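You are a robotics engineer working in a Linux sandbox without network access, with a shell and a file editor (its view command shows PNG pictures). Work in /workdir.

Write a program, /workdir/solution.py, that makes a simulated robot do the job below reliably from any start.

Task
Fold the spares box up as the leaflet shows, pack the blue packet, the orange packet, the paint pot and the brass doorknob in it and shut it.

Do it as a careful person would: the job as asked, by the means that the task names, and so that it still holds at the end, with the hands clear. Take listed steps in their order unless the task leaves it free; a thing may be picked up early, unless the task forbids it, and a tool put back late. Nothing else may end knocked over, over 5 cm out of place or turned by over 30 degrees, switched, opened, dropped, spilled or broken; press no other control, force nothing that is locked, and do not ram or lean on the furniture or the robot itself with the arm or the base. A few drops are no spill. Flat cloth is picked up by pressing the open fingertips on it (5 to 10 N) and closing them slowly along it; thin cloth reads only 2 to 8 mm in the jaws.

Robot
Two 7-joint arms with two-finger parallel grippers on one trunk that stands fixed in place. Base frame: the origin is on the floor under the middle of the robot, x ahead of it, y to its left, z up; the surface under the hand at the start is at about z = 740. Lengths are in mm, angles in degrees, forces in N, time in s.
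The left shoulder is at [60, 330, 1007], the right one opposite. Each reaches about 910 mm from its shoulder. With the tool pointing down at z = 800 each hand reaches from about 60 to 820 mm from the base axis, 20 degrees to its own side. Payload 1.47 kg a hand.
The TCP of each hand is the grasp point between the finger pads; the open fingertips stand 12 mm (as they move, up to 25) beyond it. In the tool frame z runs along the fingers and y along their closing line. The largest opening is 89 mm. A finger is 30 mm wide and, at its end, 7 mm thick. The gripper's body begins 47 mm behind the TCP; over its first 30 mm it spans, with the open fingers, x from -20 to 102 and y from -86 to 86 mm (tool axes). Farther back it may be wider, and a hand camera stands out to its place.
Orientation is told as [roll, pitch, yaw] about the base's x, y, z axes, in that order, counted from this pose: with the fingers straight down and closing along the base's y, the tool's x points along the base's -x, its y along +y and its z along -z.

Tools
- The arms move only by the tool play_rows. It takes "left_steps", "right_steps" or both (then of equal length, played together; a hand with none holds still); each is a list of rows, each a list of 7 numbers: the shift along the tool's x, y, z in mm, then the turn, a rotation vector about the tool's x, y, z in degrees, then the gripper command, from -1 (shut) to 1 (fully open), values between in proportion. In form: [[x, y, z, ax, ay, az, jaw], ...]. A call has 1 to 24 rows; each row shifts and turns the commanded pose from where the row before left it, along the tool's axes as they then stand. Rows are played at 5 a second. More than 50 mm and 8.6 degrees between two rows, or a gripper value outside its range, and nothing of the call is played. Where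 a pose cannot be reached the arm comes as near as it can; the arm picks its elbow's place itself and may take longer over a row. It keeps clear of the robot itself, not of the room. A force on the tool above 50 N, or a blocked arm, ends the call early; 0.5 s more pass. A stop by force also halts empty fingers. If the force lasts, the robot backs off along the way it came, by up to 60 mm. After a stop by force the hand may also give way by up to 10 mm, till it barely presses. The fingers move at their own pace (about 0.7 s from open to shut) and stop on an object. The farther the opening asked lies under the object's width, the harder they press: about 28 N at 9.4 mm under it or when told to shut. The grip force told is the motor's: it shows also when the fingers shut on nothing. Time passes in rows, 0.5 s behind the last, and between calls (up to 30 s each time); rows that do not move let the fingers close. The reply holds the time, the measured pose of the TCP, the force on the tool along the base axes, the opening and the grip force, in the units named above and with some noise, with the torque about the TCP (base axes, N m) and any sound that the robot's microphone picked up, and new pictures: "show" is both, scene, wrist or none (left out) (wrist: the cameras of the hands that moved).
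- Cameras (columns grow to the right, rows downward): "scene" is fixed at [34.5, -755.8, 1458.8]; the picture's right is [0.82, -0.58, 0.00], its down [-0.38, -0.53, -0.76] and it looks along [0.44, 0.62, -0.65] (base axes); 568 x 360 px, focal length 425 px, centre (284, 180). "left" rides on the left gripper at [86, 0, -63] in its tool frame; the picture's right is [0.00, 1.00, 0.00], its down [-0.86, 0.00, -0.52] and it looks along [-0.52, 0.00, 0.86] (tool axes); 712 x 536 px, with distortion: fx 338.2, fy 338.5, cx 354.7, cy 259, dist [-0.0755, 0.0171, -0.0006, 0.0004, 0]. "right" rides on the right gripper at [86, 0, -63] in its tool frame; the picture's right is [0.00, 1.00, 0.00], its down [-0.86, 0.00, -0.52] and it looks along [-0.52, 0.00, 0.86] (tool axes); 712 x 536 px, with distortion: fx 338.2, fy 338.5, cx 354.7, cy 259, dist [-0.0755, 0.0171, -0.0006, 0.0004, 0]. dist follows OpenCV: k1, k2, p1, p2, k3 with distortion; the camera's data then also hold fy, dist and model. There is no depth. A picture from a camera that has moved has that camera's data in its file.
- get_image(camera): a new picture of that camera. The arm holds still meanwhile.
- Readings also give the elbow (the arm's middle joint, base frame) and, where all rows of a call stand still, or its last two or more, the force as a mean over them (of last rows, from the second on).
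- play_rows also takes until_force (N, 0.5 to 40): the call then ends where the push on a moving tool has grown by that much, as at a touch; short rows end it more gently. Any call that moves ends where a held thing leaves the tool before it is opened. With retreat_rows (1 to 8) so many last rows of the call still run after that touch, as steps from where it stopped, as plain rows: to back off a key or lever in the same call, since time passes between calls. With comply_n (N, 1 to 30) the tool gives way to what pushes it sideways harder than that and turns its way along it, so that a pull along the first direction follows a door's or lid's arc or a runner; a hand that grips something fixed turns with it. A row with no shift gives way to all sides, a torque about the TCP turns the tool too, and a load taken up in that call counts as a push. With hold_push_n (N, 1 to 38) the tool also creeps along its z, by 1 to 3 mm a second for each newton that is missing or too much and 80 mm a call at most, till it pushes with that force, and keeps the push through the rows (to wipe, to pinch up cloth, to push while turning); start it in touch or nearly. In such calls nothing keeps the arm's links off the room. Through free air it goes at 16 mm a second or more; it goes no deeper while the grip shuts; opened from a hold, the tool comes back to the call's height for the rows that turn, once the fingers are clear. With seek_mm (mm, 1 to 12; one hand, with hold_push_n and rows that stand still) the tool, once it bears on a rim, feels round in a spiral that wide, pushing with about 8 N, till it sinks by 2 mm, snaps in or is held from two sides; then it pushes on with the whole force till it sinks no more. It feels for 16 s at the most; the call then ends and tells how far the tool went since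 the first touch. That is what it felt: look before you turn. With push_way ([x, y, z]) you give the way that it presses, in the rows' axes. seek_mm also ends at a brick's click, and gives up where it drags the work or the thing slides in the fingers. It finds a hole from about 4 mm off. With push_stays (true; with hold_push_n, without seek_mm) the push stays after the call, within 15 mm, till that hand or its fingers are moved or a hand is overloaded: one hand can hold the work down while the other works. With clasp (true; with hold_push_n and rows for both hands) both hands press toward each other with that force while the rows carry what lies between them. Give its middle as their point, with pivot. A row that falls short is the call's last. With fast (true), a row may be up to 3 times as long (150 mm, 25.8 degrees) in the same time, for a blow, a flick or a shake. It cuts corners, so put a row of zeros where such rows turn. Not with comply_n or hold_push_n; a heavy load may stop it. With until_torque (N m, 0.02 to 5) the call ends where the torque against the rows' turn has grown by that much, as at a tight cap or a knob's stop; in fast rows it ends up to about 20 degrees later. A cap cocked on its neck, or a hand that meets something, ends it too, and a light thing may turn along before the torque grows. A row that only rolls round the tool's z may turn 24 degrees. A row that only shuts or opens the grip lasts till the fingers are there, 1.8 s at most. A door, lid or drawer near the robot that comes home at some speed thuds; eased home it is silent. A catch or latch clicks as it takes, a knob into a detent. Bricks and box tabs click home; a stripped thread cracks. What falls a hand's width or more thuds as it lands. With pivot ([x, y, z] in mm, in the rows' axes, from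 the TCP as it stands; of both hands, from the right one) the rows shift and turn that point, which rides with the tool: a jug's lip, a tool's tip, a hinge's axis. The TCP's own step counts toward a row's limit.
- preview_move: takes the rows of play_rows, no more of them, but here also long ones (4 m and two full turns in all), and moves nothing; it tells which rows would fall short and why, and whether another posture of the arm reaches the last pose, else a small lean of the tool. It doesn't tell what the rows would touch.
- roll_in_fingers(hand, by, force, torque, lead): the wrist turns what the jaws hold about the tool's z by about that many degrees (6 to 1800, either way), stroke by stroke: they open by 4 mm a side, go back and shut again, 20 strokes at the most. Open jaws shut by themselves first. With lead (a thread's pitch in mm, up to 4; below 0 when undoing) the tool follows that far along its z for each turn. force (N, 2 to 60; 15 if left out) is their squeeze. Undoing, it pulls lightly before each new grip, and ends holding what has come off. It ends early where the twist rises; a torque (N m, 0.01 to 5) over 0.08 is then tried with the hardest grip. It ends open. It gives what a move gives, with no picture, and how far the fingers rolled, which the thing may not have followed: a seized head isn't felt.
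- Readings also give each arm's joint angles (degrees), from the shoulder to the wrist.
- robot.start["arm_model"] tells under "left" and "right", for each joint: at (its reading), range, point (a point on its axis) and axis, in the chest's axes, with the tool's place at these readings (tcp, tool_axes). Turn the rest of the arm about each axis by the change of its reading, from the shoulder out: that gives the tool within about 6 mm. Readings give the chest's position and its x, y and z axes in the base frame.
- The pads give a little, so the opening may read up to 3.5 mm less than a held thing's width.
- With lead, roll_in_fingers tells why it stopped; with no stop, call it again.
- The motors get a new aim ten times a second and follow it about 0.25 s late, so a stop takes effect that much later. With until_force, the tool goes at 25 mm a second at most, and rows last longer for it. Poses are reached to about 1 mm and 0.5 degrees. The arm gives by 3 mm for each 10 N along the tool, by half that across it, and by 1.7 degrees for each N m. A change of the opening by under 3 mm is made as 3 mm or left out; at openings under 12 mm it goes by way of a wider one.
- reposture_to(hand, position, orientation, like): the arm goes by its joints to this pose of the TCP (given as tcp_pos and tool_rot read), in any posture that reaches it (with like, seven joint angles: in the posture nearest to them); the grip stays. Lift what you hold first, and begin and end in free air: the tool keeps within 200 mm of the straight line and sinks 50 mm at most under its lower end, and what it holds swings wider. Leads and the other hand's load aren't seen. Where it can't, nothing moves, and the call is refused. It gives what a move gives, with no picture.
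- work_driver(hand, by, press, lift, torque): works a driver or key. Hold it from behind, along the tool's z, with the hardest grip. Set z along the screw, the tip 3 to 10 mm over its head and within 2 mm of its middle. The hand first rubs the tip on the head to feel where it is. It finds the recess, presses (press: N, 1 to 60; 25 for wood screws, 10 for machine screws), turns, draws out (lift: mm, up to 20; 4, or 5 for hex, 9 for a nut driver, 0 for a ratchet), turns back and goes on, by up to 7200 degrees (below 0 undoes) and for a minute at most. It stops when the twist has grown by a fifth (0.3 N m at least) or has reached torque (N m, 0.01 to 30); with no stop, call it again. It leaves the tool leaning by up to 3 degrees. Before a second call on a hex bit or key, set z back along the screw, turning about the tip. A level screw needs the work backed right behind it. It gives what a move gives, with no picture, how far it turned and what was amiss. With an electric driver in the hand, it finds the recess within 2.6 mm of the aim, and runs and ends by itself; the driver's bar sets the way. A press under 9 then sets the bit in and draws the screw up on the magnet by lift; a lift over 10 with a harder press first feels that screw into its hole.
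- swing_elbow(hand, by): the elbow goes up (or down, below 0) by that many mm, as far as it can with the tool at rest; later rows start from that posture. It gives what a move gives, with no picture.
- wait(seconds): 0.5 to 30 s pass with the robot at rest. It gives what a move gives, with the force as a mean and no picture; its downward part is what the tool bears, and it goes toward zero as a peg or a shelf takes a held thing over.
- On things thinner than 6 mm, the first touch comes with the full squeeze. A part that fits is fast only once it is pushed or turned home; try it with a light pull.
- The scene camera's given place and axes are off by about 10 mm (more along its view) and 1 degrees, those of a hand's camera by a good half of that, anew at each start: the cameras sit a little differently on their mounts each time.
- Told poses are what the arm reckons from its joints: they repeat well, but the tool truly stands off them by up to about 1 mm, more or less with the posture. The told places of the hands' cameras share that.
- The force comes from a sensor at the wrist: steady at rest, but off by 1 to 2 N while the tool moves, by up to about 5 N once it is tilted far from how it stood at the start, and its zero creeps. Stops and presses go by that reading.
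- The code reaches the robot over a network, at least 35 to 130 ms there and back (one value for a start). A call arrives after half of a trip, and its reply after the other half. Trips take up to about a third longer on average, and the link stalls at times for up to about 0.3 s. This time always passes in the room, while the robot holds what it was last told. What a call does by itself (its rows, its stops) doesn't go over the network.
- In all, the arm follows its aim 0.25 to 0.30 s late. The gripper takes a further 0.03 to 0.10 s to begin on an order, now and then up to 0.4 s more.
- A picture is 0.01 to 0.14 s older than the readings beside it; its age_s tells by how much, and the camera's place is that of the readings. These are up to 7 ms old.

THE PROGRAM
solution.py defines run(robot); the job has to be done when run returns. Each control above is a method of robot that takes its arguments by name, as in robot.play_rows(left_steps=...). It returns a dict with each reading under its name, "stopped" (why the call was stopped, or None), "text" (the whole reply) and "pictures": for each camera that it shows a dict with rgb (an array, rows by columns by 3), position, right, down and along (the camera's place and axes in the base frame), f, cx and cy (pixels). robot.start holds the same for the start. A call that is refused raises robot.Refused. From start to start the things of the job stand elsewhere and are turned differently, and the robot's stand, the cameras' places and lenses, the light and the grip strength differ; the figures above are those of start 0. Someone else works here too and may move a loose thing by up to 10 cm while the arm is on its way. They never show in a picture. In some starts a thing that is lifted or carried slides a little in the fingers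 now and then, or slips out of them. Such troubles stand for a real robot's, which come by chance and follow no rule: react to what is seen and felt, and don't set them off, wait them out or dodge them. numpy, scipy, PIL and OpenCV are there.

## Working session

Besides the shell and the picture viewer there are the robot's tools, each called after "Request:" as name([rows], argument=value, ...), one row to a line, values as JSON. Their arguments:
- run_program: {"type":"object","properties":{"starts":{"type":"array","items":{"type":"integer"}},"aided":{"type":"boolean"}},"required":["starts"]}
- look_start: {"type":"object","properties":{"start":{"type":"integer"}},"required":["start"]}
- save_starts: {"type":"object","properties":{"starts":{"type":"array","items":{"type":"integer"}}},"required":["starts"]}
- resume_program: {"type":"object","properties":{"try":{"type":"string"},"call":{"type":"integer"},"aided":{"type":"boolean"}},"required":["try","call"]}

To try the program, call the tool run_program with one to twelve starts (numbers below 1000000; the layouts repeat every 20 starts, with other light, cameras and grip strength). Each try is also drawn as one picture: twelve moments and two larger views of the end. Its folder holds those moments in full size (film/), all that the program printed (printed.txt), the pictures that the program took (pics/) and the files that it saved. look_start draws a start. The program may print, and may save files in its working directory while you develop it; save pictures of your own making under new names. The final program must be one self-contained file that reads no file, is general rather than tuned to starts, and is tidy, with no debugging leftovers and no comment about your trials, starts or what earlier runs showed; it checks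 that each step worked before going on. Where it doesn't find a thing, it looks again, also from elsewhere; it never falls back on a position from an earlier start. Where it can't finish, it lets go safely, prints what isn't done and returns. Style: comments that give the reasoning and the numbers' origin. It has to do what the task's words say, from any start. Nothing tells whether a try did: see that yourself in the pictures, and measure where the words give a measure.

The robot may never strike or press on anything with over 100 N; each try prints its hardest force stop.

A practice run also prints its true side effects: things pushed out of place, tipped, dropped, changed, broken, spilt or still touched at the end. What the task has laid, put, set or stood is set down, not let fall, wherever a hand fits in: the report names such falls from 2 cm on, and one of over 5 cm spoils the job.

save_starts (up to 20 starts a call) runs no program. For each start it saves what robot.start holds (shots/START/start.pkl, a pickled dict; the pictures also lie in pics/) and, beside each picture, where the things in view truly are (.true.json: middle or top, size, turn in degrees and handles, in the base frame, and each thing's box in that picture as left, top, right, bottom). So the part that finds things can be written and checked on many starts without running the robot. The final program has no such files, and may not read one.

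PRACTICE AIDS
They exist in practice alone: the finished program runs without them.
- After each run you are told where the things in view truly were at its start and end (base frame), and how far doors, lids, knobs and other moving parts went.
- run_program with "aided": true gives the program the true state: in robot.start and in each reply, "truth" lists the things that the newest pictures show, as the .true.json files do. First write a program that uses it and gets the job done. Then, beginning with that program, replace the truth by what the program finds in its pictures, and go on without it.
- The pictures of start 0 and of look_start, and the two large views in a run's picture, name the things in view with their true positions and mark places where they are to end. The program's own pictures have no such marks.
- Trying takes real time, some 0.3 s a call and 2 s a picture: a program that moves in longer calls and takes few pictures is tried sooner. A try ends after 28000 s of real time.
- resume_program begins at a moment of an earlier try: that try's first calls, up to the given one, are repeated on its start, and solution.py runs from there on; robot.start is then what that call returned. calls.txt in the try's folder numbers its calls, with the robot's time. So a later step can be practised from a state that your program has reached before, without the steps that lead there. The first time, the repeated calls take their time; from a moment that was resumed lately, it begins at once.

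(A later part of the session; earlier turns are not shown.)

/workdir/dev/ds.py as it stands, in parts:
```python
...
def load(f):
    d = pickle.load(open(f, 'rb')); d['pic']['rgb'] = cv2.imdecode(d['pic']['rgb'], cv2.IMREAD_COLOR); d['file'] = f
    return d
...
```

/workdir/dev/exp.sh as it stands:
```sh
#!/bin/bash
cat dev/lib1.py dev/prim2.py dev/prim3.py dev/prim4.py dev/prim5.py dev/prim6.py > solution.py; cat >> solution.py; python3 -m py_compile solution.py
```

```bash
cd /workdir; ls runs/072_start2878; cat runs/072_start2878/printed.txt; sed -n 80,130p runs/072_start2878/calls.txt | cut -c1-260
```

```text
calls.txt
film
film.png
pics
printed.txt
solution.py
making room for the blank: stopped in row 4 (right hand): the held thing left the tool; the commanded pose is now the measured one
folding a side up: left hand out of reach, approached as far as the arm can: row 3 (row 3: the arm would meet the other arm; short by 38.0 mm and 2.0 
folding a side up: left hand out of reach, approached as far as the arm can: row 3 (row 3: the arm would meet the other arm; short by 35.0 mm and 2.0 
folding a side up: left hand out of reach, approached as far as the arm can: row 3 (row 3: the arm would meet the other arm; short by 35.0 mm and 2.0 
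folding a side up: left hand out of reach, approached as far as the arm can: row 3 (row 3: the arm would meet the other arm; short by 30.0 mm and 2.0 
folding a side up: left hand out of reach, approached as far as the arm can: row 3 (row 3: the arm would meet the other arm; short by 28.0 mm and 1.0 
folding a side up: left hand out of reach, approached as far as the arm can: row 3 (row 3: the arm would meet the other arm; short by 20.0 mm and 1.0 
Stopped while folding a side up: it does not come right
Not done: fold the near side up; turn the near back ear in; turn the far back ear in; turn the near front ear in; turn the far front ear in; roll the front wall in; fold the far wing up; fold the near wing up; fold the flap up; pack the things; shut the lid
80 148.9 s play_rows
81 151.6 s play_rows
82 153.1 s play_rows
83 154.1 s play_rows
84 155.2 s play_rows
85 158.8 s play_rows
86 158.9 s get_image
87 161.2 s play_rows
88 161.3 s get_image
89 163.4 s play_rows
90 163.5 s get_image
91 167.2 s play_rows
92 167.3 s get_image
93 170.4 s play_rows
94 170.5 s get_image
95 172.9 s play_rows
96 174.1 s play_rows
97 178.2 s play_rows
98 179.2 s play_rows
99 181.1 s play_rows
100 181.2 s get_image
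101 182.7 s play_rows
102 182.8 s get_image
103 188.4 s play_rows
104 191.7 s play_rows
105 191.8 s get_image
106 197.7 s play_rows
107 199.1 s play_rows
108 201.0 s play_rows
109 202.2 s play_rows
110 204.1 s play_rows
111 204.9 s play_rows
112 206.9 s play_rows
113 207.7 s play_rows
114 209.8 s play_rows
115 211.0 s play_rows
116 211.9 s play_rows
117 213.1 s play_rows
118 215.4 s play_rows
119 220.2 s play_rows
120 225.1 s play_rows
121 226.8 s play_rows
122 228.6 s play_rows
123 230.7 s play_rows
124 230.8 s get_image
125 236.9 s play_rows
126 237.9 s play_rows
127 238.0 s get_image
128 239.9 s play_rows
129 241.9 s play_rows
130 244.0 s play_rows
```

View /workdir/runs/072_start2878/film.png

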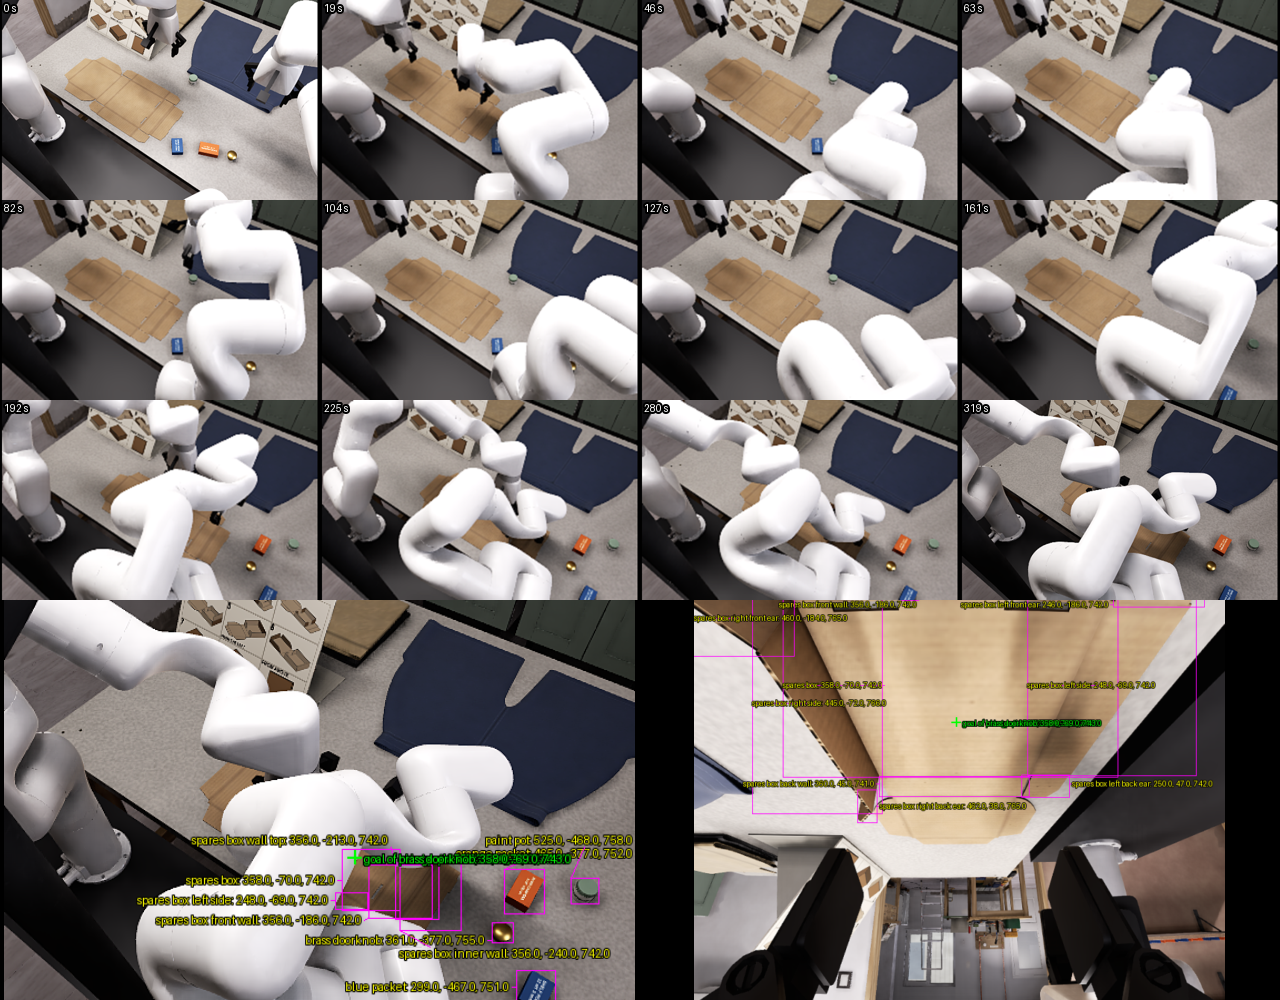

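```bash
cd /workdir; cat src/exp.sh; cat dev/dbg.py | head -80; cat > solution.py <<'EOF'
def run(robot):
    for k, v in robot.start.items():
        if 'joint' in k or 'elbow' in k or 'tcp' in k or 'tool_rot' in k: print(k, v)
    m = robot.start.get('arm_model')
    if m: print(str(m['right'])[:1500])
EOF
```

```text
#!/bin/bash
cat src/a_core.py src/b_eyes.py src/c_job.py dev/dbg.py > solution.py; cat >> solution.py; python3 -m py_compile solution.py


# ---- practice only ----
import pickle, traceback
LR = {1: 'right', -1: 'left'}
NAMES = {'front': 'front wall', 'top': 'wall top', 'inner': 'inner wall', 'back': 'back wall', 'lid': 'lid', 'flap': 'lid flap'}
for s_ in (1, -1):
    NAMES['side', s_] = LR[s_] + ' side'; NAMES['wing', s_] = LR[s_] + ' lid wing'
    NAMES['ear', s_, 1] = LR[s_] + ' back ear'; NAMES['ear', s_, -1] = LR[s_] + ' front ear'
class D: all = {}; box = None; n = 0; job = None; last = None; help = False
def take(r):
    th = {t['name'].replace('spares box ', ''): t for t in r.get('truth', [])}; D.all.update(th); est = []
    for n, loc in (('right front ear', (111.25, -88.2)), ('left front ear', (-111.25, -88.2)), ('right back ear', (111.25, 88.2)), ('left back ear', (-111.25, 88.2)), ('front wall', (0, -91.6)), ('back wall', (0, 91.6)), ('left side', (-86.5, 0)), ('right side', (86.5, 0)), ('lid', (0, 139.7)), ('lid flap', (0, 313)), ('right lid wing', (82.2, 226.6)), ('left lid wing', (-82.2, 226.6))):
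        if n in th and abs(th[n]['pivot'][2] - 741.5) < 1.1: est.append((loc, th[n]['pivot'][:2]))
    if 'spares box' in th: est.append(((0, 0), th['spares box']['centre'][:2]))
    if len(est) > 2:
        A = np.array([e[0] for e in est], float); B = np.array([e[1] for e in est], float); a = A - A.mean(0); b = B - B.mean(0)
        yaw = np.degrees(np.arctan2((a[:, 0] * b[:, 1] - a[:, 1] * b[:, 0]).sum(), (a * b).sum()))
        D.box = Frame(*(B.mean(0) - turn(Z, yaw)[:2, :2] @ A.mean(0)), yaw)
    return th
def snap(self, hand):
    r = self.robot.get_image(camera=hand); self.gains.setdefault(hand, white_balance(r['pictures'][hand]['rgb'][:305])); th = take(r); pic = dict(r['pictures'][hand]); pic['rgb'] = cv2.imencode('.png', pic['rgb'])[1]
    j = D.job; fr = lambda f: f and (*f.origin[:2], f.yaw)
    D.last = dict(hand=hand, tag=j.doing, pic=pic, truth=dict(D.all), now=th, box=fr(D.box), poses={h: (*j.arms.pose(h), j.arms.width(h)) for h in HANDS},
                  state=dict(box=fr(self.box), angles=dict(self.angles), mounts={h: m.copy() for h, m in self.mounts.items()}, things={n: (fr(t.frame), t.size, t.floor) for n, t in self.things.items()}, edge=j.edge, gains=dict(self.gains), goal=fr(j.goal), bare=np.packbits(self.bare)))
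    pickle.dump(D.last, open(f'v{D.n:02d}.pkl', 'wb')); D.n += 1
    return Picture(r['pictures'][hand], self.mounts[hand], self.gains[hand])
Eyes.snap = snap
watch0 = Eyes.watch
def watch(self, picture, panel=None):
    before = dict(self.angles); ok = watch0(self, picture, panel); D.last['panel'] = panel; pickle.dump(D.last, open(f'v{D.n - 1:02d}.pkl', 'wb'))
    names = {'front': ['front', 'top', 'inner'], 'lid': ['back', 'lid']}.get(panel, [panel]) if panel else []
    e = (0, 0)
    if D.box is not None:
        c = picture.cast(vec(356, 150), 0); e = (self.box.world(D.box.local(c)) - c)[:2]
    tr = [D.last['now'].get(NAMES[n], {}).get('now', np.nan) for n in names]
    bad = any(n not in ('inner', 'top') and abs(self.angles[n] - t) > (8 if t > 70 or abs(t) < 1 else 27 if panel == 'front' else 16) for n, t in zip(names, tr)); far = abs(np.array(e)).max()
    if not ok or far > 2.5 or bad or (D.box is None and any(self.angles[n] > 8 for n in names)):
        print(f"{D.n - 1}{'' if ok else '!!'}", *([f'[{e[0]:.0f},{e[1]:.0f}]'] * int(far > 1.5)), *[(n if isinstance(n, str) else n[0])[0] + f'{self.angles[n]:.0f}' + (f'/{t:.0f}' if t == t else '') for n, t in zip(names, tr)], end='; ')
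    if D.help and D.box is not None and (not ok or far > 4.5 or bad):
        self.box = D.box; self.angles.update({n: t for n, t in zip(names, tr) if t == t}); ok = True; print('HELP', end='; ')
    return ok
sight0 = Eyes.sight
def sight(self, picture, name):
    t = sight0(self, picture, name); tr = D.last['now'].get(name)
    if tr and 'shut' not in D.job.doing:
        c = vec(*tr['centre']); q = picture.project(c)
        if picture.sees(q, 60) and not (t and t.fit > (0.7 if picture.camera()[0][2] < 1050 else 0.5) and np.linalg.norm((t.frame.origin - c)[:2]) < 6):
            print(f'{D.n - 1}?{name[:3]}', t and (round(t.fit, 2), int(np.linalg.norm((t.frame.origin - c)[:2]))), end='; ')
            if D.help: t = Thing(Frame(*c[:2], tr['yaw']), THINGS[name], CARD * (abs(c[2] - TABLE - THINGS[name][2] / 2) > 2), 0.8)
    return t
Eyes.sight = sight
Eyes.watch = watch
ensure0 = Job.ensure
def ensure(self, what, done, step, *a, **k):
    n = [0]
    def step1(p):
        n[0] += 1
        if n[0] > (2 if 'front' in what or 'sliding' in what else 4 if 'pack' in what else 1): print('AGAIN', what, end='; ')
        step(p)
    ensure0(self, what, done, step1, *a, **k)
Job.ensure = ensure
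def restore(job, st):
    e = job.eyes; e.box = Frame(*st['box']); e.angles = dict(st['angles']); job.edge = st['edge']; job.goal = st['goal'] and Frame(*st['goal'])
    for h in HANDS: e.mounts[h][:len(st['mounts'][h])] = st['mounts'][h]
    e.gains = {h: vec(*g) for h, g in st.get('gains', {}).items()}
    e.things = {n: Thing(Frame(*f), s, fl) for n, (f, s, fl) in st['things'].items()}
    e.bare = np.unpackbits(st['bare'])[:e.bare.size].reshape(e.bare.shape) > 0 if 'bare' in st else e.bare
cal0 = Job.calibrate
def cal(self):
    cal0(self); e = self.eyes
    print('cal', *([(e.box.origin - D.box.origin)[:2].round(1), round(e.box.yaw - D.box.yaw, 1)] if D.box else []), 'n', D.n, end='; ')
Job.calibrate = cal
sl0 = Job.slide_blank
def sl(self):
    print('edge', self.edge, 'n', D.n, end='; '); sl0(self); print('at', self.box.origin[:2].round(), round(self.box.yaw, 1), end='; ')
Job.slide_blank = sl
held0 = Picture.held
def held(self, name, m):
    r = held0(self, name, m); D.h = getattr(D, 'h', []) + [r]
```

Request:
resume_program(try="072_start2878", call=124)

```text
start 2878: the program ran to its end; ended at 231 s after 0 calls; force stops 0; side effects: spares box is still touched; picture: runs/073_start2878/film.png
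truly, at the start (base frame, mm): spares box middle [349.0, 135.0, 741.0], turned 0.0 degrees; blue packet middle [279.0, -123.0, 751.0], turned -144.0 degrees; spares box inside top [349.0, 136.0, 743.0], turned 0.0 degrees; orange packet middle [334.0, -225.0, 752.0], turned 112.0 degrees; paint pot middle [584.0, -5.0, 758.0], turned 165.0 degrees; brass doorknob middle [359.0, -305.0, 755.0], turned 105.0 degrees; spares box right front ear middle [458.0, 16.0, 741.0], turned to -0.0 degrees (shut 90.0, open 0.0); spares box right side middle [460.0, 134.0, 741.0], turned to 0.0 degrees (shut 90.0, open 0.0); spares box front wall middle [348.0, 19.0, 741.0], turned to -0.0 degrees (shut 90.0, open 0.0); spares box wall top middle [348.0, -9.0, 741.0], turned to -0.0 degrees (shut 90.0, open 0.0); spares box inner wall middle [347.0, -36.0, 741.0], turned to 0.0 degrees (shut 90.0, open 0.0); spares box right back ear middle [460.0, 249.0, 741.0], turned to 0.0 degrees (shut 90.0, open 0.0); spares box back wall middle [350.0, 250.0, 741.0], turned to -0.0 degrees (shut 90.0, open 0.0); spares box left front ear middle [237.0, 18.0, 741.0], turned to -0.0 degrees (shut 90.0, open 0.0); spares box left side middle [238.0, 136.0, 741.0], turned to 0.0 degrees (shut 90.0, open 0.0); spares box left back ear middle [239.0, 251.0, 741.0], turned to 0.0 degrees (shut 90.0, open 0.0)
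truly, at the end (base frame, mm): spares box middle [370.0, -64.0, 741.0], turned 1.0 degrees; blue packet middle [299.0, -467.0, 751.0], turned 180.0 degrees; spares box inside top [370.0, -63.0, 743.0], turned 1.0 degrees; orange packet middle [465.0, -377.0, 752.0], turned 179.0 degrees; paint pot middle [525.0, -468.0, 758.0], turned 166.0 degrees; brass doorknob middle [361.0, -377.0, 755.0], turned 135.0 degrees; spares box front wall middle [371.0, -180.0, 742.0], turned to 0.0 degrees (shut 90.0, open 0.0); spares box wall top middle [372.0, -208.0, 742.0], turned to 0.0 degrees (shut 90.0, open 0.0); spares box right side middle [457.0, -63.0, 766.0], turned to 89.7 degrees (shut 90.0, open 0.0); spares box right front ear middle [475.0, -175.0, 765.0], turned to -35.2 degrees (shut 90.0, open 0.0); spares box inner wall middle [372.0, -235.0, 742.0], turned to 0.0 degrees (shut 90.0, open 0.0); spares box left side middle [259.0, -66.0, 742.0], turned to 0.0 degrees (shut 90.0, open 0.0); spares box left front ear middle [261.0, -183.0, 742.0], turned to 0.0 degrees (shut 90.0, open 0.0); spares box right back ear middle [471.0, 47.0, 765.0], turned to -35.2 degrees (shut 90.0, open 0.0); spares box back wall middle [369.0, 51.0, 741.0], turned to 0.0 degrees (shut 90.0, open 0.0); spares box left back ear middle [258.0, 49.0, 742.0], turned to 0.0 degrees (shut 90.0, open 0.0)
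truly, parts that move: spares box right front ear turns from 90 (shut) to 0 (open) degrees: -0 at the start, -69.3 to -0 on the way, -35.2 at the end; spares box right side turns from 90 (shut) to 0 (open) degrees: 0 at the start, 0 to 158.1 on the way, 89.7 at the end; spares box front wall turns from 90 (shut) to 0 (open) degrees: -0 at the start, -0 to -0 on the way, 0 at the end; spares box wall top turns from 90 (shut) to 0 (open) degrees: -0 at the start, -0 to -0 on the way, 0 at the end; spares box inner wall turns from 90 (shut) to 0 (open) degrees: 0 at the start, 0 to 0 on the way, 0 at the end; spares box right back ear turns from 90 (shut) to 0 (open) degrees: 0 at the start, -69.3 to 0 on the way, -35.2 at the end; spares box back wall turns from 90 (shut) to 0 (open) degrees: -0 at the start, -0 to -0 on the way, 0 at the end; spares box left front ear turns from 90 (shut) to 0 (open) degrees: -0 at the start, -0 to -0 on the way, 0 at the end
left_tcp_pos [470.1, -4.9, 895.5]
left_tool_rot [0.0, -0.1, 0.7]
left_joint angles [11.3, 17.7, 30.5, 109.4, -10.8, 55.6, -132.6]
left_elbow [185.0, 278.0, 1272.0]
right_tcp_pos [369.9, -118.3, 770.3]
right_tool_rot [0.5, -30.5, 90.8]
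right_joint angles [-71.0, -52.7, 94.3, 150.2, 97.4, 76.7, 44.5]
right_elbow [33.0, -90.1, 1182.1]
{'at': [61.95, -33.2, -45.3, 122.78, -23.12, 82.57, -155.09], 'range': [[-175.0, 175.0], [-116.0, 118.0], [-175.0, 175.0], [-3.0, 181.0], [-175.0, 175.0], [-95.0, 178.0], [-175.0, 175.0]], 'point': [[60.0, -330.0, 0.0], [60.0, -330.0, 0.0], [-15.5, -471.6, 245.2], [32.0, -461.9, 265.4], [361.3, -342.7, 291.8], [361.3, -342.7, 291.8], [430.2, -310.7, 194.8]], 'axis': [[0.0, 0.0, 1.0], [-0.8825, 0.4703, 0.0], [-0.2575, -0.4833, 0.8367], [-0.341, 0.8557, 0.3893], [0.8996, 0.4173, -0.1291], [-0.4208, 0.9071, -0.0001], [0.0002, 0.0, -1.0]], 'slides': [False, False, False, False, False, False, False], 'tcp': [430.2, -310.7, 45.0], 'tool_axes': [[-1.0, 0.0004, -0.0002], [0.0004, 1.0, 0.0], [0.0002, 0.0, -1.0]]}
```

```bash
cd /workdir; sed -n 80,140p dev/dbg.py; cat dev/state.py; grep -n "" runs/072_start2368/calls.txt | sed -n 100,150p | tr '\n' ';' | cut -c1-1800; ls dev; ls runs/072_start2878/pics | tail -30 | tr '\n' ' '; cat runs/072_start2878/pics/$(ls runs/072_start2878/pics | grep json | tail -1)
```

```text
    r = held0(self, name, m); D.h = getattr(D, 'h', []) + [r]
    if len(D.h) == 2:
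        if not abs(D.h[1] - D.h[0]) < 4: print(name[:3], D.h[1] - D.h[0], end='; ')
        D.h = []
    return r
Picture.held = held
take0 = Job.take
def take1(self, *a):
    D.h = []; r = take0(self, *a)
    if self.arms.reply['right_grip_force'] < 7: print('weak', a[0], self.arms.reply['right_grip_force'], end='; ')
    return r
Job.take = take1
Job.work = lambda self: [a() for _, a in self.steps()]
def body(job): job.work()
def run(robot):
    class R:
        def __getattr__(self, k): return getattr(robot, k)
        def play_rows(self, **k):
            r = robot.play_rows(**k)
            for w in ('click', 'thud', 'crack'):
                if w in r['text']: print(w * r['text'].count(w), end=' ')
            return r
    job = D.job = Job(R()); take(robot.start)
    try: body(job); print('DONE')
    except Exception as e:
        print('\nFAILED', job.doing, repr(e)[:200], [f'{f.name}:{f.lineno}' for f in traceback.extract_tb(e.__traceback__)][2:], job.arms.pose('left')[0], job.arms.pose('right')[0])
# prints the state after view i of a run as a literal, and the call to resume at
import sys,re; sys.path.insert(0,'/workdir/dev'); import pickle, numpy as np
r,i=sys.argv[1],int(sys.argv[2])
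st=pickle.load(open(f'/workdir/runs/{r}/v{i+1:02d}.pkl','rb'))['state']; st.pop('bare')
np.set_printoptions(legacy='1.25'); st['mounts']={h:m.round(3).tolist() for h,m in st['mounts'].items()}
st['gains']={h:np.round(g,3).tolist() for h,g in st.get('gains',{}).items()}
print('ST =',repr(st))
calls=[l.split()[0] for l in open(f'/workdir/runs/{r}/calls.txt') if 'get_image' in l]
import glob; calls=calls[-len(glob.glob(f'/workdir/runs/{r}/v*.pkl')):]
print('resume at call',calls[i],file=sys.stderr)
100:100 174.7 s get_image;101:101 179.9 s play_rows;102:102 181.1 s play_rows;103:103 184.1 s play_rows;104:104 185.1 s play_rows;105:105 188.9 s play_rows;106:106 189.0 s get_image;107:107 192.5 s play_rows;108:108 192.6 s get_image;109:109 198.1 s play_rows;110:110 201.4 s play_rows;111:111 201.5 s get_image;112:112 207.4 s play_rows;113:113 208.9 s play_rows;114:114 210.7 s play_rows;115:115 211.9 s play_rows;116:116 213.6 s play_rows;117:117 214.4 s play_rows;118:118 216.5 s play_rows;119:119 217.3 s play_rows;120:120 219.9 s play_rows;121:121 221.1 s play_rows;122:122 221.9 s play_rows;123:123 223.1 s play_rows;124:124 225.3 s play_rows;125:125 230.1 s play_rows;126:126 234.9 s play_rows;127:127 236.1 s play_rows;128:128 237.7 s play_rows;129:129 239.7 s play_rows;130:130 239.8 s get_image;131:131 245.7 s play_rows;132:132 246.7 s play_rows;133:133 246.8 s get_image;134:134 248.5 s play_rows;135:135 250.9 s play_rows;136:136 252.4 s play_rows;137:137 254.3 s play_rows;138:138 255.1 s play_rows;139:139 256.5 s play_rows;140:140 257.7 s play_rows;141:141 258.7 s play_rows;142:142 259.9 s play_rows;143:143 262.1 s play_rows;144:144 266.9 s play_rows;145:145 271.7 s play_rows;146:146 272.8 s play_rows;147:147 274.4 s play_rows;148:148 275.6 s play_rows;149:149 275.7 s get_image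;150:150 279.7 s play_rows;
b_eyes_v1.py
b_eyes_v2.py
b_stub.py
c_job_v1.py
c_job_v2.py
calls.py
dbg.py
ds.py
ends.py
exp.sh
held.py
knob.py
knob2.py
lay.py
lib0.py
lib1.py
mont.py
ortho.py
prim1.py
prim2.py
prim3.py
prim4.py
prim5.py
prim6.py
prytest.py
raw.py
recal.py
replay.py
shots.py
show.py
solution_v1.py
solution_v2.py
src_pre_tidy
state.py
t1.py
t2.py
t3.py
t4.py
things.py
vt.py
wb_old.py
112_right.json 112_right.png 114_right.json 114_right.png 116_left.json 116_left.png 119_right.json 119_right.png 126_left.json 126_left.png 128_right.json 128_right.png 132_left.json 132_left.png 154_left.json 154_left.png 158_left.json 158_left.png 164_left.json 164_left.png 173_left.json 173_left.png 182_left.json 182_left.png 191_left.json 191_left.png 200_left.json 200_left.png 209_left.json 209_left.png {"position": [346.1, -10.5, 959.0], "right": [-0.0025, -1.0, -0.003], "down": [-0.8577, 0.0006, 0.5142], "along": [-0.5142, 0.0039, -0.8577], "f": 338.2, "cx": 354.7, "cy": 259.0, "fy": 338.5, "dist": [-0.0755, 0.0171, -0.0006, 0.0004, 0], "model": "radial", "age_s": 0.05}
```

```bash
cd /workdir; cat > /tmp/jlog.py <<'EOF'


_run = run
def run(robot):
    import pickle, sys
    log = []
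    class R:
        def __getattr__(self, k):
            f = getattr(robot, k)
            if k in ('start', 'Refused'): return f
            def g(**a):
                r = f(**a); fr = sys._getframe(1); names = []
                while fr: names.append(fr.f_code.co_name); fr = fr.f_back
                log.append((k, names[:7], {n: v for n, v in r.items() if n.startswith(('left_', 'right_')) or n in ('t', 'stopped')}))
                return r
            return g
    _run(R()); pickle.dump(log, open('log.pkl', 'wb'))
EOF
cat dev/solution_v2.py /tmp/jlog.py > solution.py; cp /tmp/jlog.py dev/jlog.py
```

```text
(no output)
```

Request:
run_program(starts=[2878,2368,1076])

```text
start 2878: the program ran to its end; ended at 307 s after 174 calls; force stops 0; side effects: none; picture: runs/074_start2878/film.png
truly, at the start (base frame, mm): spares box middle [349.0, 135.0, 741.0], turned 0.0 degrees; blue packet middle [279.0, -123.0, 751.0], turned -144.0 degrees; spares box inside top [349.0, 136.0, 743.0], turned 0.0 degrees; orange packet middle [334.0, -225.0, 752.0], turned 112.0 degrees; paint pot middle [584.0, -5.0, 758.0], turned 165.0 degrees; brass doorknob middle [359.0, -305.0, 755.0], turned 105.0 degrees; spares box right front ear middle [458.0, 16.0, 741.0], turned to -0.0 degrees (shut 90.0, open 0.0); spares box right side middle [460.0, 134.0, 741.0], turned to 0.0 degrees (shut 90.0, open 0.0); spares box front wall middle [348.0, 19.0, 741.0], turned to -0.0 degrees (shut 90.0, open 0.0); spares box wall top middle [348.0, -9.0, 741.0], turned to -0.0 degrees (shut 90.0, open 0.0); spares box inner wall middle [347.0, -36.0, 741.0], turned to 0.0 degrees (shut 90.0, open 0.0); spares box right back ear middle [460.0, 249.0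, 741.0], turned to 0.0 degrees (shut 90.0, open 0.0); spares box back wall middle [350.0, 250.0, 741.0], turned to -0.0 degrees (shut 90.0, open 0.0); spares box left front ear middle [237.0, 18.0, 741.0], turned to -0.0 degrees (shut 90.0, open 0.0); spares box left side middle [238.0, 136.0, 741.0], turned to 0.0 degrees (shut 90.0, open 0.0); spares box left back ear middle [239.0, 251.0, 741.0], turned to 0.0 degrees (shut 90.0, open 0.0)
truly, at the end (base frame, mm): spares box middle [358.0, -71.0, 742.0], turned -1.0 degrees; blue packet middle [300.0, -467.0, 751.0], turned 180.0 degrees; spares box inside top [358.0, -69.0, 743.0], turned -1.0 degrees; orange packet middle [466.0, -376.0, 752.0], turned -180.0 degrees; paint pot middle [524.0, -467.0, 758.0], turned 166.0 degrees; brass doorknob middle [360.0, -378.0, 755.0], turned 149.0 degrees; spares box front wall middle [356.0, -186.0, 742.0], turned to 0.0 degrees (shut 90.0, open 0.0); spares box right side middle [445.0, -73.0, 766.0], turned to 89.4 degrees (shut 90.0, open 0.0); spares box left back ear middle [250.0, 47.0, 742.0], turned to 0.0 degrees (shut 90.0, open 0.0); spares box left side middle [248.0, -68.0, 742.0], turned to 0.0 degrees (shut 90.0, open 0.0); spares box wall top middle [355.0, -214.0, 742.0], turned to 0.0 degrees (shut 90.0, open 0.0); spares box right front ear middle [459.0, -185.0, 765.0], turned to -34.8 degrees (shut 90.0, open 0.0); spares box inner wall middle [354.0, -241.0, 742.0], turned to 0.0 degrees (shut 90.0, open 0.0); spares box left front ear middle [245.0, -186.0, 742.0], turned to 0.0 degrees (shut 90.0, open 0.0); spares box back wall middle [361.0, 45.0, 741.0], turned to -0.0 degrees (shut 90.0, open 0.0); spares box left lid wing middle [263.0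, 161.0, 742.0], turned to 0.0 degrees (shut 90.0, open 0.0)
truly, parts that move: spares box right front ear turns from 90 (shut) to 0 (open) degrees: -0 at the start, -68.9 to -0 on the way, -34.8 at the end; spares box right side turns from 90 (shut) to 0 (open) degrees: 0 at the start, 0 to 157.9 on the way, 89.4 at the end; spares box front wall turns from 90 (shut) to 0 (open) degrees: -0 at the start, -0 to -0 on the way, 0 at the end; spares box wall top turns from 90 (shut) to 0 (open) degrees: -0 at the start, -0 to -0 on the way, 0 at the end; spares box inner wall turns from 90 (shut) to 0 (open) degrees: 0 at the start, 0 to 0 on the way, 0 at the end; spares box right back ear turns from 90 (shut) to 0 (open) degrees: 0 at the start, -68.9 to 0 on the way, -34.8 at the end; spares box back wall turns from 90 (shut) to 0 (open) degrees: -0 at the start, -0 to -0 on the way, -0 at the end; spares box left front ear turns from 90 (shut) to 0 (open) degrees: -0 at the start, -0 to -0 on the way, 0 at the end
making room for the blank: the grip is empty
folding a side up: left hand out of reach, approached as far as the arm can: row 3 (row 3: the arm would meet the other arm; short by 38.0 mm and 2.0 
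folding a side up: left hand out of reach, approached as far as the arm can: row 3 (row 3: the arm would meet the other arm; short by 35.0 mm and 2.0 
folding a side up: left hand out of reach, approached as far as the arm can: row 3 (row 3: the arm would meet the other arm; short by 34.0 mm and 2.0 
folding a side up: left hand out of reach, approached as far as the arm can: row 3 (row 3: the arm would meet the other arm; short by 31.0 mm and 1.0 
folding a side up: left hand out of reach, approached as far as the arm can: row 3 (row 3: the arm would meet the other arm; short by 28.0 mm and 1.0 
folding a side up: left hand out of reach, approached as far as the arm can: row 3 (row 3: the arm would meet the other arm; short by 25.0 mm and 1.0 
Stopped while folding a side up: it does not come right
Not done: fold the near side up; turn the near back ear in; turn the far back ear in; turn the near front ear in; turn the far front ear in; roll the front wall in; fold the far wing up; fold the near wing up; fold the flap up; pack the things; shut the lid

start 2368: the program ran to its end; ended at 736 s after 388 calls; force stops 0; side effects: none; picture: runs/074_start2368/film.png
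truly, at the start (base frame, mm): spares box middle [374.0, 136.0, 741.0], turned 8.0 degrees; blue packet middle [351.0, -160.0, 751.0], turned -74.0 degrees; spares box inside top [374.0, 137.0, 743.0], turned 8.0 degrees; orange packet middle [310.0, -248.0, 752.0], turned 153.0 degrees; paint pot middle [246.0, -54.0, 758.0], turned -19.0 degrees; brass doorknob middle [338.0, -87.0, 755.0], turned 57.0 degrees; spares box right side middle [484.0, 152.0, 741.0], turned to 0.0 degrees (shut 90.0, open 0.0); spares box right front ear middle [500.0, 35.0, 741.0], turned to -0.0 degrees (shut 90.0, open 0.0); spares box front wall middle [391.0, 21.0, 741.0], turned to -0.0 degrees (shut 90.0, open 0.0); spares box wall top middle [395.0, -6.0, 741.0], turned to -0.0 degrees (shut 90.0, open 0.0); spares box right back ear middle [467.0, 266.0, 741.0], turned to 0.0 degrees (shut 90.0, open 0.0); spares box inner wall middle [399.0, -33.0, 741.0], turned to 0.0 degrees (shut 90.0, open 0.0); spares box back wall middle [358.0, 250.0, 741.0], turned to -0.0 degrees (shut 90.0, open 0.0); spares box left side middle [265.0, 120.0, 741.0], turned to 0.0 degrees (shut 90.0, open 0.0); spares box left front ear middle [282.0, 4.0, 741.0], turned to -0.0 degrees (shut 90.0, open 0.0); spares box left back ear middle [248.0, 234.0, 741.0], turned to 0.0 degrees (shut 90.0, open 0.0)
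truly, at the end (base frame, mm): spares box middle [376.0, -73.0, 741.0], turned 0.0 degrees; spares box inside top [376.0, -71.0, 743.0], turned 0.0 degrees; spares box right lid wing middle [456.0, -69.0, 771.0], turned to 96.8 degrees (shut 90.0, open 0.0); spares box right side middle [462.0, -73.0, 766.0], turned to 90.6 degrees (shut 90.0, open 0.0); spares box lid middle [376.0, -66.0, 789.0], turned to 92.8 degrees (shut 90.0, open 0.0); spares box wall top middle [375.0, -161.0, 789.0], turned to 93.1 degrees (shut 90.0, open 0.0); spares box right front ear middle [432.0, -162.0, 765.0], turned to 89.6 degrees (shut 90.0, open 0.0); spares box right back ear middle [435.0, 15.0, 765.0], turned to 89.5 degrees (shut 90.0, open 0.0); spares box lid flap middle [375.0, -153.0, 769.0], turned to 86.9 degrees (shut 90.0, open 0.0); spares box inner wall middle [375.0, -158.0, 765.0], turned to 86.0 degrees (shut 90.0, open 0.0); spares box front wall middle [375.0, -165.0, 766.0], turned to 89.4 degrees (shut 90.0, open 0.0); spares box back wall middle [376.0, 20.0, 766.0], turned to 87.4 degrees (shut 90.0, open 0.0); spares box left lid wing middle [296.0, -69.0, 771.0], turned to 96.0 degrees (shut 90.0, open 0.0); spares box left side middle [290.0, -73.0, 766.0], turned to 90.5 degrees (shut 90.0, open 0.0); blue work shorts middle [862.0, -150.0, 743.0], its own corners (two of the hem, then the upper outer ends) [[1100.0, -467.0, 747.0], [1100.0, 167.0, 747.0], [620.0, 48.0, 747.0], [621.0, -345.0, 751.0]], the middle of its top edge [620.0, -150.0, 742.0], 100% lying open
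truly, parts that move: spares box right side turns from 90 (shut) to 0 (open) degrees: 0 at the start, 0 to 158.6 on the way, 90.6 at the end; spares box right front ear turns from 90 (shut) to 0 (open) degrees: -0 at the start, -71.1 to 159.1 on the way, 89.6 at the end; spares box front wall turns from 90 (shut) to 0 (open) degrees: -0 at the start, -0 to 90.6 on the way, 89.4 at the end; spares box wall top turns from 90 (shut) to 0 (open) degrees: -0 at the start, -0 to 98.7 on the way, 93.1 at the end; spares box right back ear turns from 90 (shut) to 0 (open) degrees: 0 at the start, -71 to 157.6 on the way, 89.5 at the end; spares box inner wall turns from 90 (shut) to 0 (open) degrees: 0 at the start, 0 to 108.9 on the way, 86 at the end; spares box back wall turns from 90 (shut) to 0 (open) degrees: -0 at the start, -0.1 to 90.5 on the way, 87.4 at the end; spares box left side turns from 90 (shut) to 0 (open) degrees: 0 at the start, 0 to 158.7 on the way, 90.5 at the end
The box is folded, packed and shut.

start 1076: the program ran to its end; ended at 723 s after 373 calls; force stops 0; side effects: none; picture: runs/074_start1076/film.png
truly, at the start (base frame, mm): spares box middle [448.0, -17.0, 741.0], turned 21.0 degrees; blue packet middle [481.0, -375.0, 751.0], turned 169.0 degrees; spares box inside top [447.0, -16.0, 743.0], turned 21.0 degrees; orange packet middle [652.0, -366.0, 752.0], turned 74.0 degrees; paint pot middle [407.0, -273.0, 758.0], turned -6.0 degrees; brass doorknob middle [499.0, -309.0, 755.0], turned 31.0 degrees; spares box right side middle [551.0, 23.0, 741.0], turned to 0.0 degrees (shut 90.0, open 0.0); spares box right back ear middle [509.0, 130.0, 741.0], turned to 0.0 degrees (shut 90.0, open 0.0);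 spares box back wall middle [405.0, 91.0, 741.0], turned to -0.0 degrees (shut 90.0, open 0.0); spares box right front ear middle [593.0, -86.0, 741.0], turned to -0.0 degrees (shut 90.0, open 0.0); spares box front wall middle [490.0, -125.0, 741.0], turned to -0.0 degrees (shut 90.0, open 0.0); spares box wall top middle [500.0, -150.0, 741.0], turned to -0.0 degrees (shut 90.0, open 0.0); spares box left side middle [345.0, -57.0, 741.0], turned to 0.0 degrees (shut 90.0, open 0.0); spares box inner wall middle [510.0, -176.0, 741.0], turned to 0.0 degrees (shut 90.0, open 0.0); spares box left back ear middle [303.0, 50.0, 741.0], turned to 0.0 degrees (shut 90.0, open 0.0); spares box left front ear middle [387.0, -167.0, 741.0], turned to -0.0 degrees (shut 90.0, open 0.0)
truly, at the end (base frame, mm): spares box middle [399.0, -55.0, 741.0], turned 0.0 degrees; spares box inside top [399.0, -53.0, 743.0], turned 0.0 degrees; spares box right lid wing middle [478.0, -50.0, 770.0], turned to 97.2 degrees (shut 90.0, open 0.0); spares box right side middle [485.0, -54.0, 766.0], turned to 90.3 degrees (shut 90.0, open 0.0); spares box lid middle [399.0, -48.0, 789.0], turned to 92.9 degrees (shut 90.0, open 0.0); spares box wall top middle [399.0, -143.0, 789.0], turned to 91.6 degrees (shut 90.0, open 0.0); spares box right front ear middle [456.0, -143.0, 765.0], turned to 89.6 degrees (shut 90.0, open 0.0); spares box right back ear middle [458.0, 34.0, 765.0], turned to 89.4 degrees (shut 90.0, open 0.0); spares box lid flap middle [399.0, -135.0, 769.0], turned to 86.8 degrees (shut 90.0, open 0.0); spares box inner wall middle [399.0, -140.0, 766.0], turned to 87.6 degrees (shut 90.0, open 0.0); spares box front wall middle [399.0, -147.0, 766.0], turned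 to 89.4 degrees (shut 90.0, open 0.0); spares box back wall middle [398.0, 38.0, 766.0], turned to 87.4 degrees (shut 90.0, open 0.0); spares box left lid wing middle [319.0, -51.0, 770.0], turned to 97.2 degrees (shut 90.0, open 0.0); spares box left side middle [313.0, -55.0, 766.0], turned to 91.5 degrees (shut 90.0, open 0.0); spares box leaflet middle [764.0, 152.0, 873.0], turned -97.0 degrees
truly, parts that move: spares box right side turns from 90 (shut) to 0 (open) degrees: 0 at the start, 0 to 158.7 on the way, 90.3 at the end; spares box right back ear turns from 90 (shut) to 0 (open) degrees: 0 at the start, -71.5 to 157.3 on the way, 89.4 at the end; spares box back wall turns from 90 (shut) to 0 (open) degrees: -0 at the start, -0.1 to 90.5 on the way, 87.4 at the end; spares box right front ear turns from 90 (shut) to 0 (open) degrees: -0 at the start, -71.6 to 155.8 on the way, 89.6 at the end; spares box front wall turns from 90 (shut) to 0 (open) degrees: -0 at the start, -0 to 90.6 on the way, 89.4 at the end; spares box wall top turns from 90 (shut) to 0 (open) degrees: -0 at the start, -0.1 to 98.8 on the way, 91.6 at the end; spares box left side turns from 90 (shut) to 0 (open) degrees: 0 at the start, 0 to 159.2 on the way, 91.5 at the end; spares box inner wall turns from 90 (shut) to 0 (open) degrees: 0 at the start, -0.1 to 106.9 on the way, 87.6 at the end
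The box is folded, packed and shut.
```

```bash
cd /workdir; cp dev/solution_v2.py solution.py; cat > dev/swivel.py <<'EOF'
import sys,pickle,numpy as np, cv2
from scipy.spatial.transform import Rotation
def swivel(d,h):
    s=np.array([60,330*(1 if h=='left' else -1),1007.]); ax=Rotation.from_euler('xyz',d[h+'_tool_rot'],degrees=True).as_matrix()
    w=np.array(d[h+'_tcp_pos'])+ax@[0,0,247.]; e=np.array(d[h+'_elbow'])-s; u=(w-s)/np.linalg.norm(w-s)
    up=np.array([0,0,1.])-u*u[2]; up/=np.linalg.norm(up); lf=np.cross(up,u)
    return np.degrees(np.arctan2(e@lf,e@up))
if __name__=='__main__':
  W=1400;rows=[]
  for r in sys.argv[1:]:
    L=pickle.load(open(f'/workdir/runs/{r}/log.pkl','rb')); im=np.full((230,W,3),255,'u1')
    for a in (-60,-30,0,30,60): cv2.line(im,(0,int(115-1.5*a)),(W,int(115-1.5*a)),(200,200,200)); cv2.putText(im,str(a),(W-30,int(115-1.5*a)),0,.4,(0,0,0))
    for h,c in (('left',(255,0,0)),('right',(0,0,255))):
        P=np.array([(i*3.2,115-1.5*swivel(d,h)) for i,(k,n,d) in enumerate(L) if h+'_elbow' in d]); cv2.polylines(im,[P.astype('i4')],False,c)
    last=None;j=0
    for i,(k,n,d) in enumerate(L):
        s=[x for x in n if x in('look_round','pick_and_place','slide_blank','shove','fold_side','fold_ear','fold_front','raise_front','roll_front','fold_wing','fold_flap','pack','shut_lid','is_shut','calibrate','reposture')]
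        if s and s[0]!=last:
            last=s[0]; j+=1; cv2.line(im,(int(i*3.2),0),(int(i*3.2),230),(220,220,220)); cv2.putText(im,last.replace('fold_','')[:6],(int(i*3.2),205+10*(j%3)),0,.33,(0,0,0))
    cv2.putText(im,r,(4,14),0,.45,(0,0,0)); rows.append(im)
  cv2.imwrite('/workdir/a.png',np.vstack(rows))
EOF
python3 dev/swivel.py 074_start2878 074_start2368 074_start1076
```

```text
(no output)
```

View /workdir/a.png

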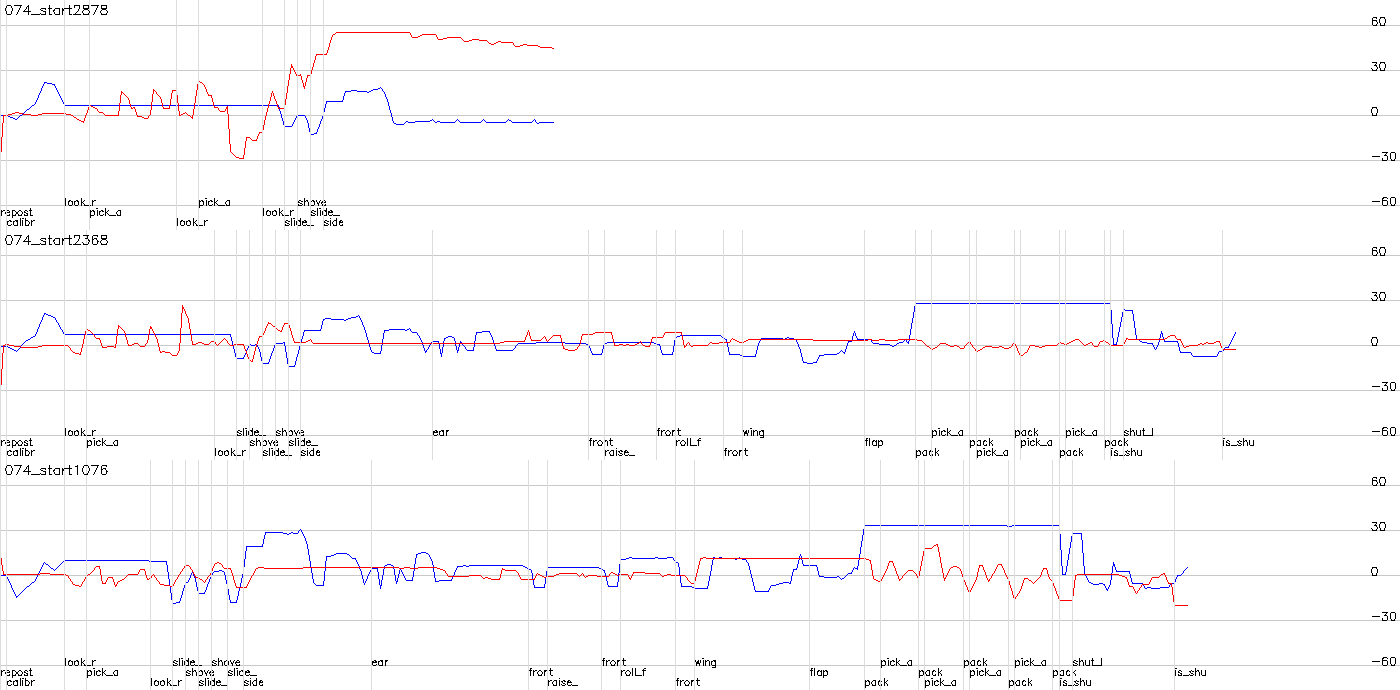

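```bash
cd /workdir; python3 - <<'EOF'
import pickle,sys; sys.path.insert(0,'dev'); from swivel import *
np.set_printoptions(suppress=True,linewidth=200)
L=pickle.load(open('runs/074_start2878/log.pkl','rb'))
for i in list(range(60,108,2)):
    k,n,d=L[i]
    if 'right_elbow' in d: print(i,n[2:4],np.round(d['right_tcp_pos']),np.round(d['right_tool_rot']),np.round(d['right_joint angles']),round(swivel(d,'right')))
for r in ('074_start2368','074_start1076'):
    L=pickle.load(open(f'runs/{r}/log.pkl','rb'))
    for h in ('left','right'):
        J=np.array([d[h+'_joint angles'] for k,n,d in L[2:] if h+'_elbow' in d]); print(r,h,J.min(0),J.max(0))
EOF
```

```text
60 ['look_round', 'clear'] [ 460. -500. 1033.] [  0.   0. -90.] [ -10.   -9.  -12.  115.   -2.   73. -112.] -2
62 ['spot', 'pick_and_place'] [ 235. -225.  871.] [  -1.   -7. -141.] [  3. -50.  30. 168.  22.  67. -27.] 23
64 ['take', 'carry'] [ 261. -202.  831.] [  -0.   -0. -144.] [  4. -40.  35. 171.  30.  48. -25.] 20
66 ['take', 'carry'] [ 260. -202.  769.] [  -0.   -0. -144.] [  2. -22.  42. 174.  34.  27. -26.] 13
68 ['carry', 'pick_and_place'] [ 300. -468.  814.] [ -0.   0. 180.] [-42. -22.  14. 166.   9.  35. -36.] 5
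70 ['carry', 'pick_and_place'] [ 301. -467.  769.] [ -0.   0. 180.] [-43. -10.  15. 168.   7.  22. -35.] 3
72 ['spot', 'pick_and_place'] [548.  -4. 870.] [   0.   -0. -180.] [  0.  35.  42.  94. -26.  61.  50.] -24
74 ['take', 'carry'] [586.  -5. 831.] [  -0.    0. -180.] [  2.  44.  39.  88. -30.  60.  49.] -28
76 ['take', 'carry'] [585.  -5. 770.] [ -0.   0. 180.] [  4.  48.  36.  89. -33.  53.  51.] -29
78 ['carry', 'pick_and_place'] [ 524. -468.  810.] [  0.   0. 180.] [-56.  21.  40. 124. -21.  41.  -2.] -15
80 ['carry', 'pick_and_place'] [ 524. -467.  770.] [  0.   0. 180.] [-52.  26.  36. 124. -26.  36.   2.] -17
82 ['park_left', 'look_round'] [ 525. -467.  845.] [  0.   0. 180.] [-57.  16.  42. 123. -15.  46.  -6.] -12
94 ['slide', 'ensure'] [348. -86. 756.] [  0.   0. -90.] [-67. -26. 113. 145.  48.  33. -84.] 27
96 ['slide', 'ensure'] [ 374. -287.  816.] [  0.   0. -90.] [ -55.  -29.   68.  157.   41.   43. -113.] 27
102 ['view', 'angle'] [ 371. -218.  956.] [  0.   0. -90.] [ -42.  -46.   51.  142.   36.   74. -103.] 40
104 ['hold', 'hold'] [ 370. -127.  859.] [ -8. -27. 106.] [-59. -56.  73. 150.  82.  83.  41.] 53
106 ['hold', 'hold'] [ 371. -119.  770.] [  1. -30.  90.] [-71. -54.  94. 150.  98.  78.  45.] 55
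074_start2368 left [ -31.9  -44.   -56.    87.5  -29.4    8.8 -156.5] [ 63.2  43.8  37.3 180.   96.5  80.5 152.2]
074_start2368 right [ -34.9  -44.9  -32.   105.5  -20.7   10.2 -142.6] [ 41.8  23.1  72.  178.7 104.6  76.7 128.8]
074_start1076 left [ -22.9  -46.9  -80.6   86.1  -34.     7.8 -156.9] [ 84.3  49.1  46.2 173.7  93.2  82.2 149.6]
074_start1076 right [   7.   -33.9  -42.9   95.9  -21.    10.6 -137.6] [ 66.8  41.7  13.5 172.  104.2  76.9 104.2]
```

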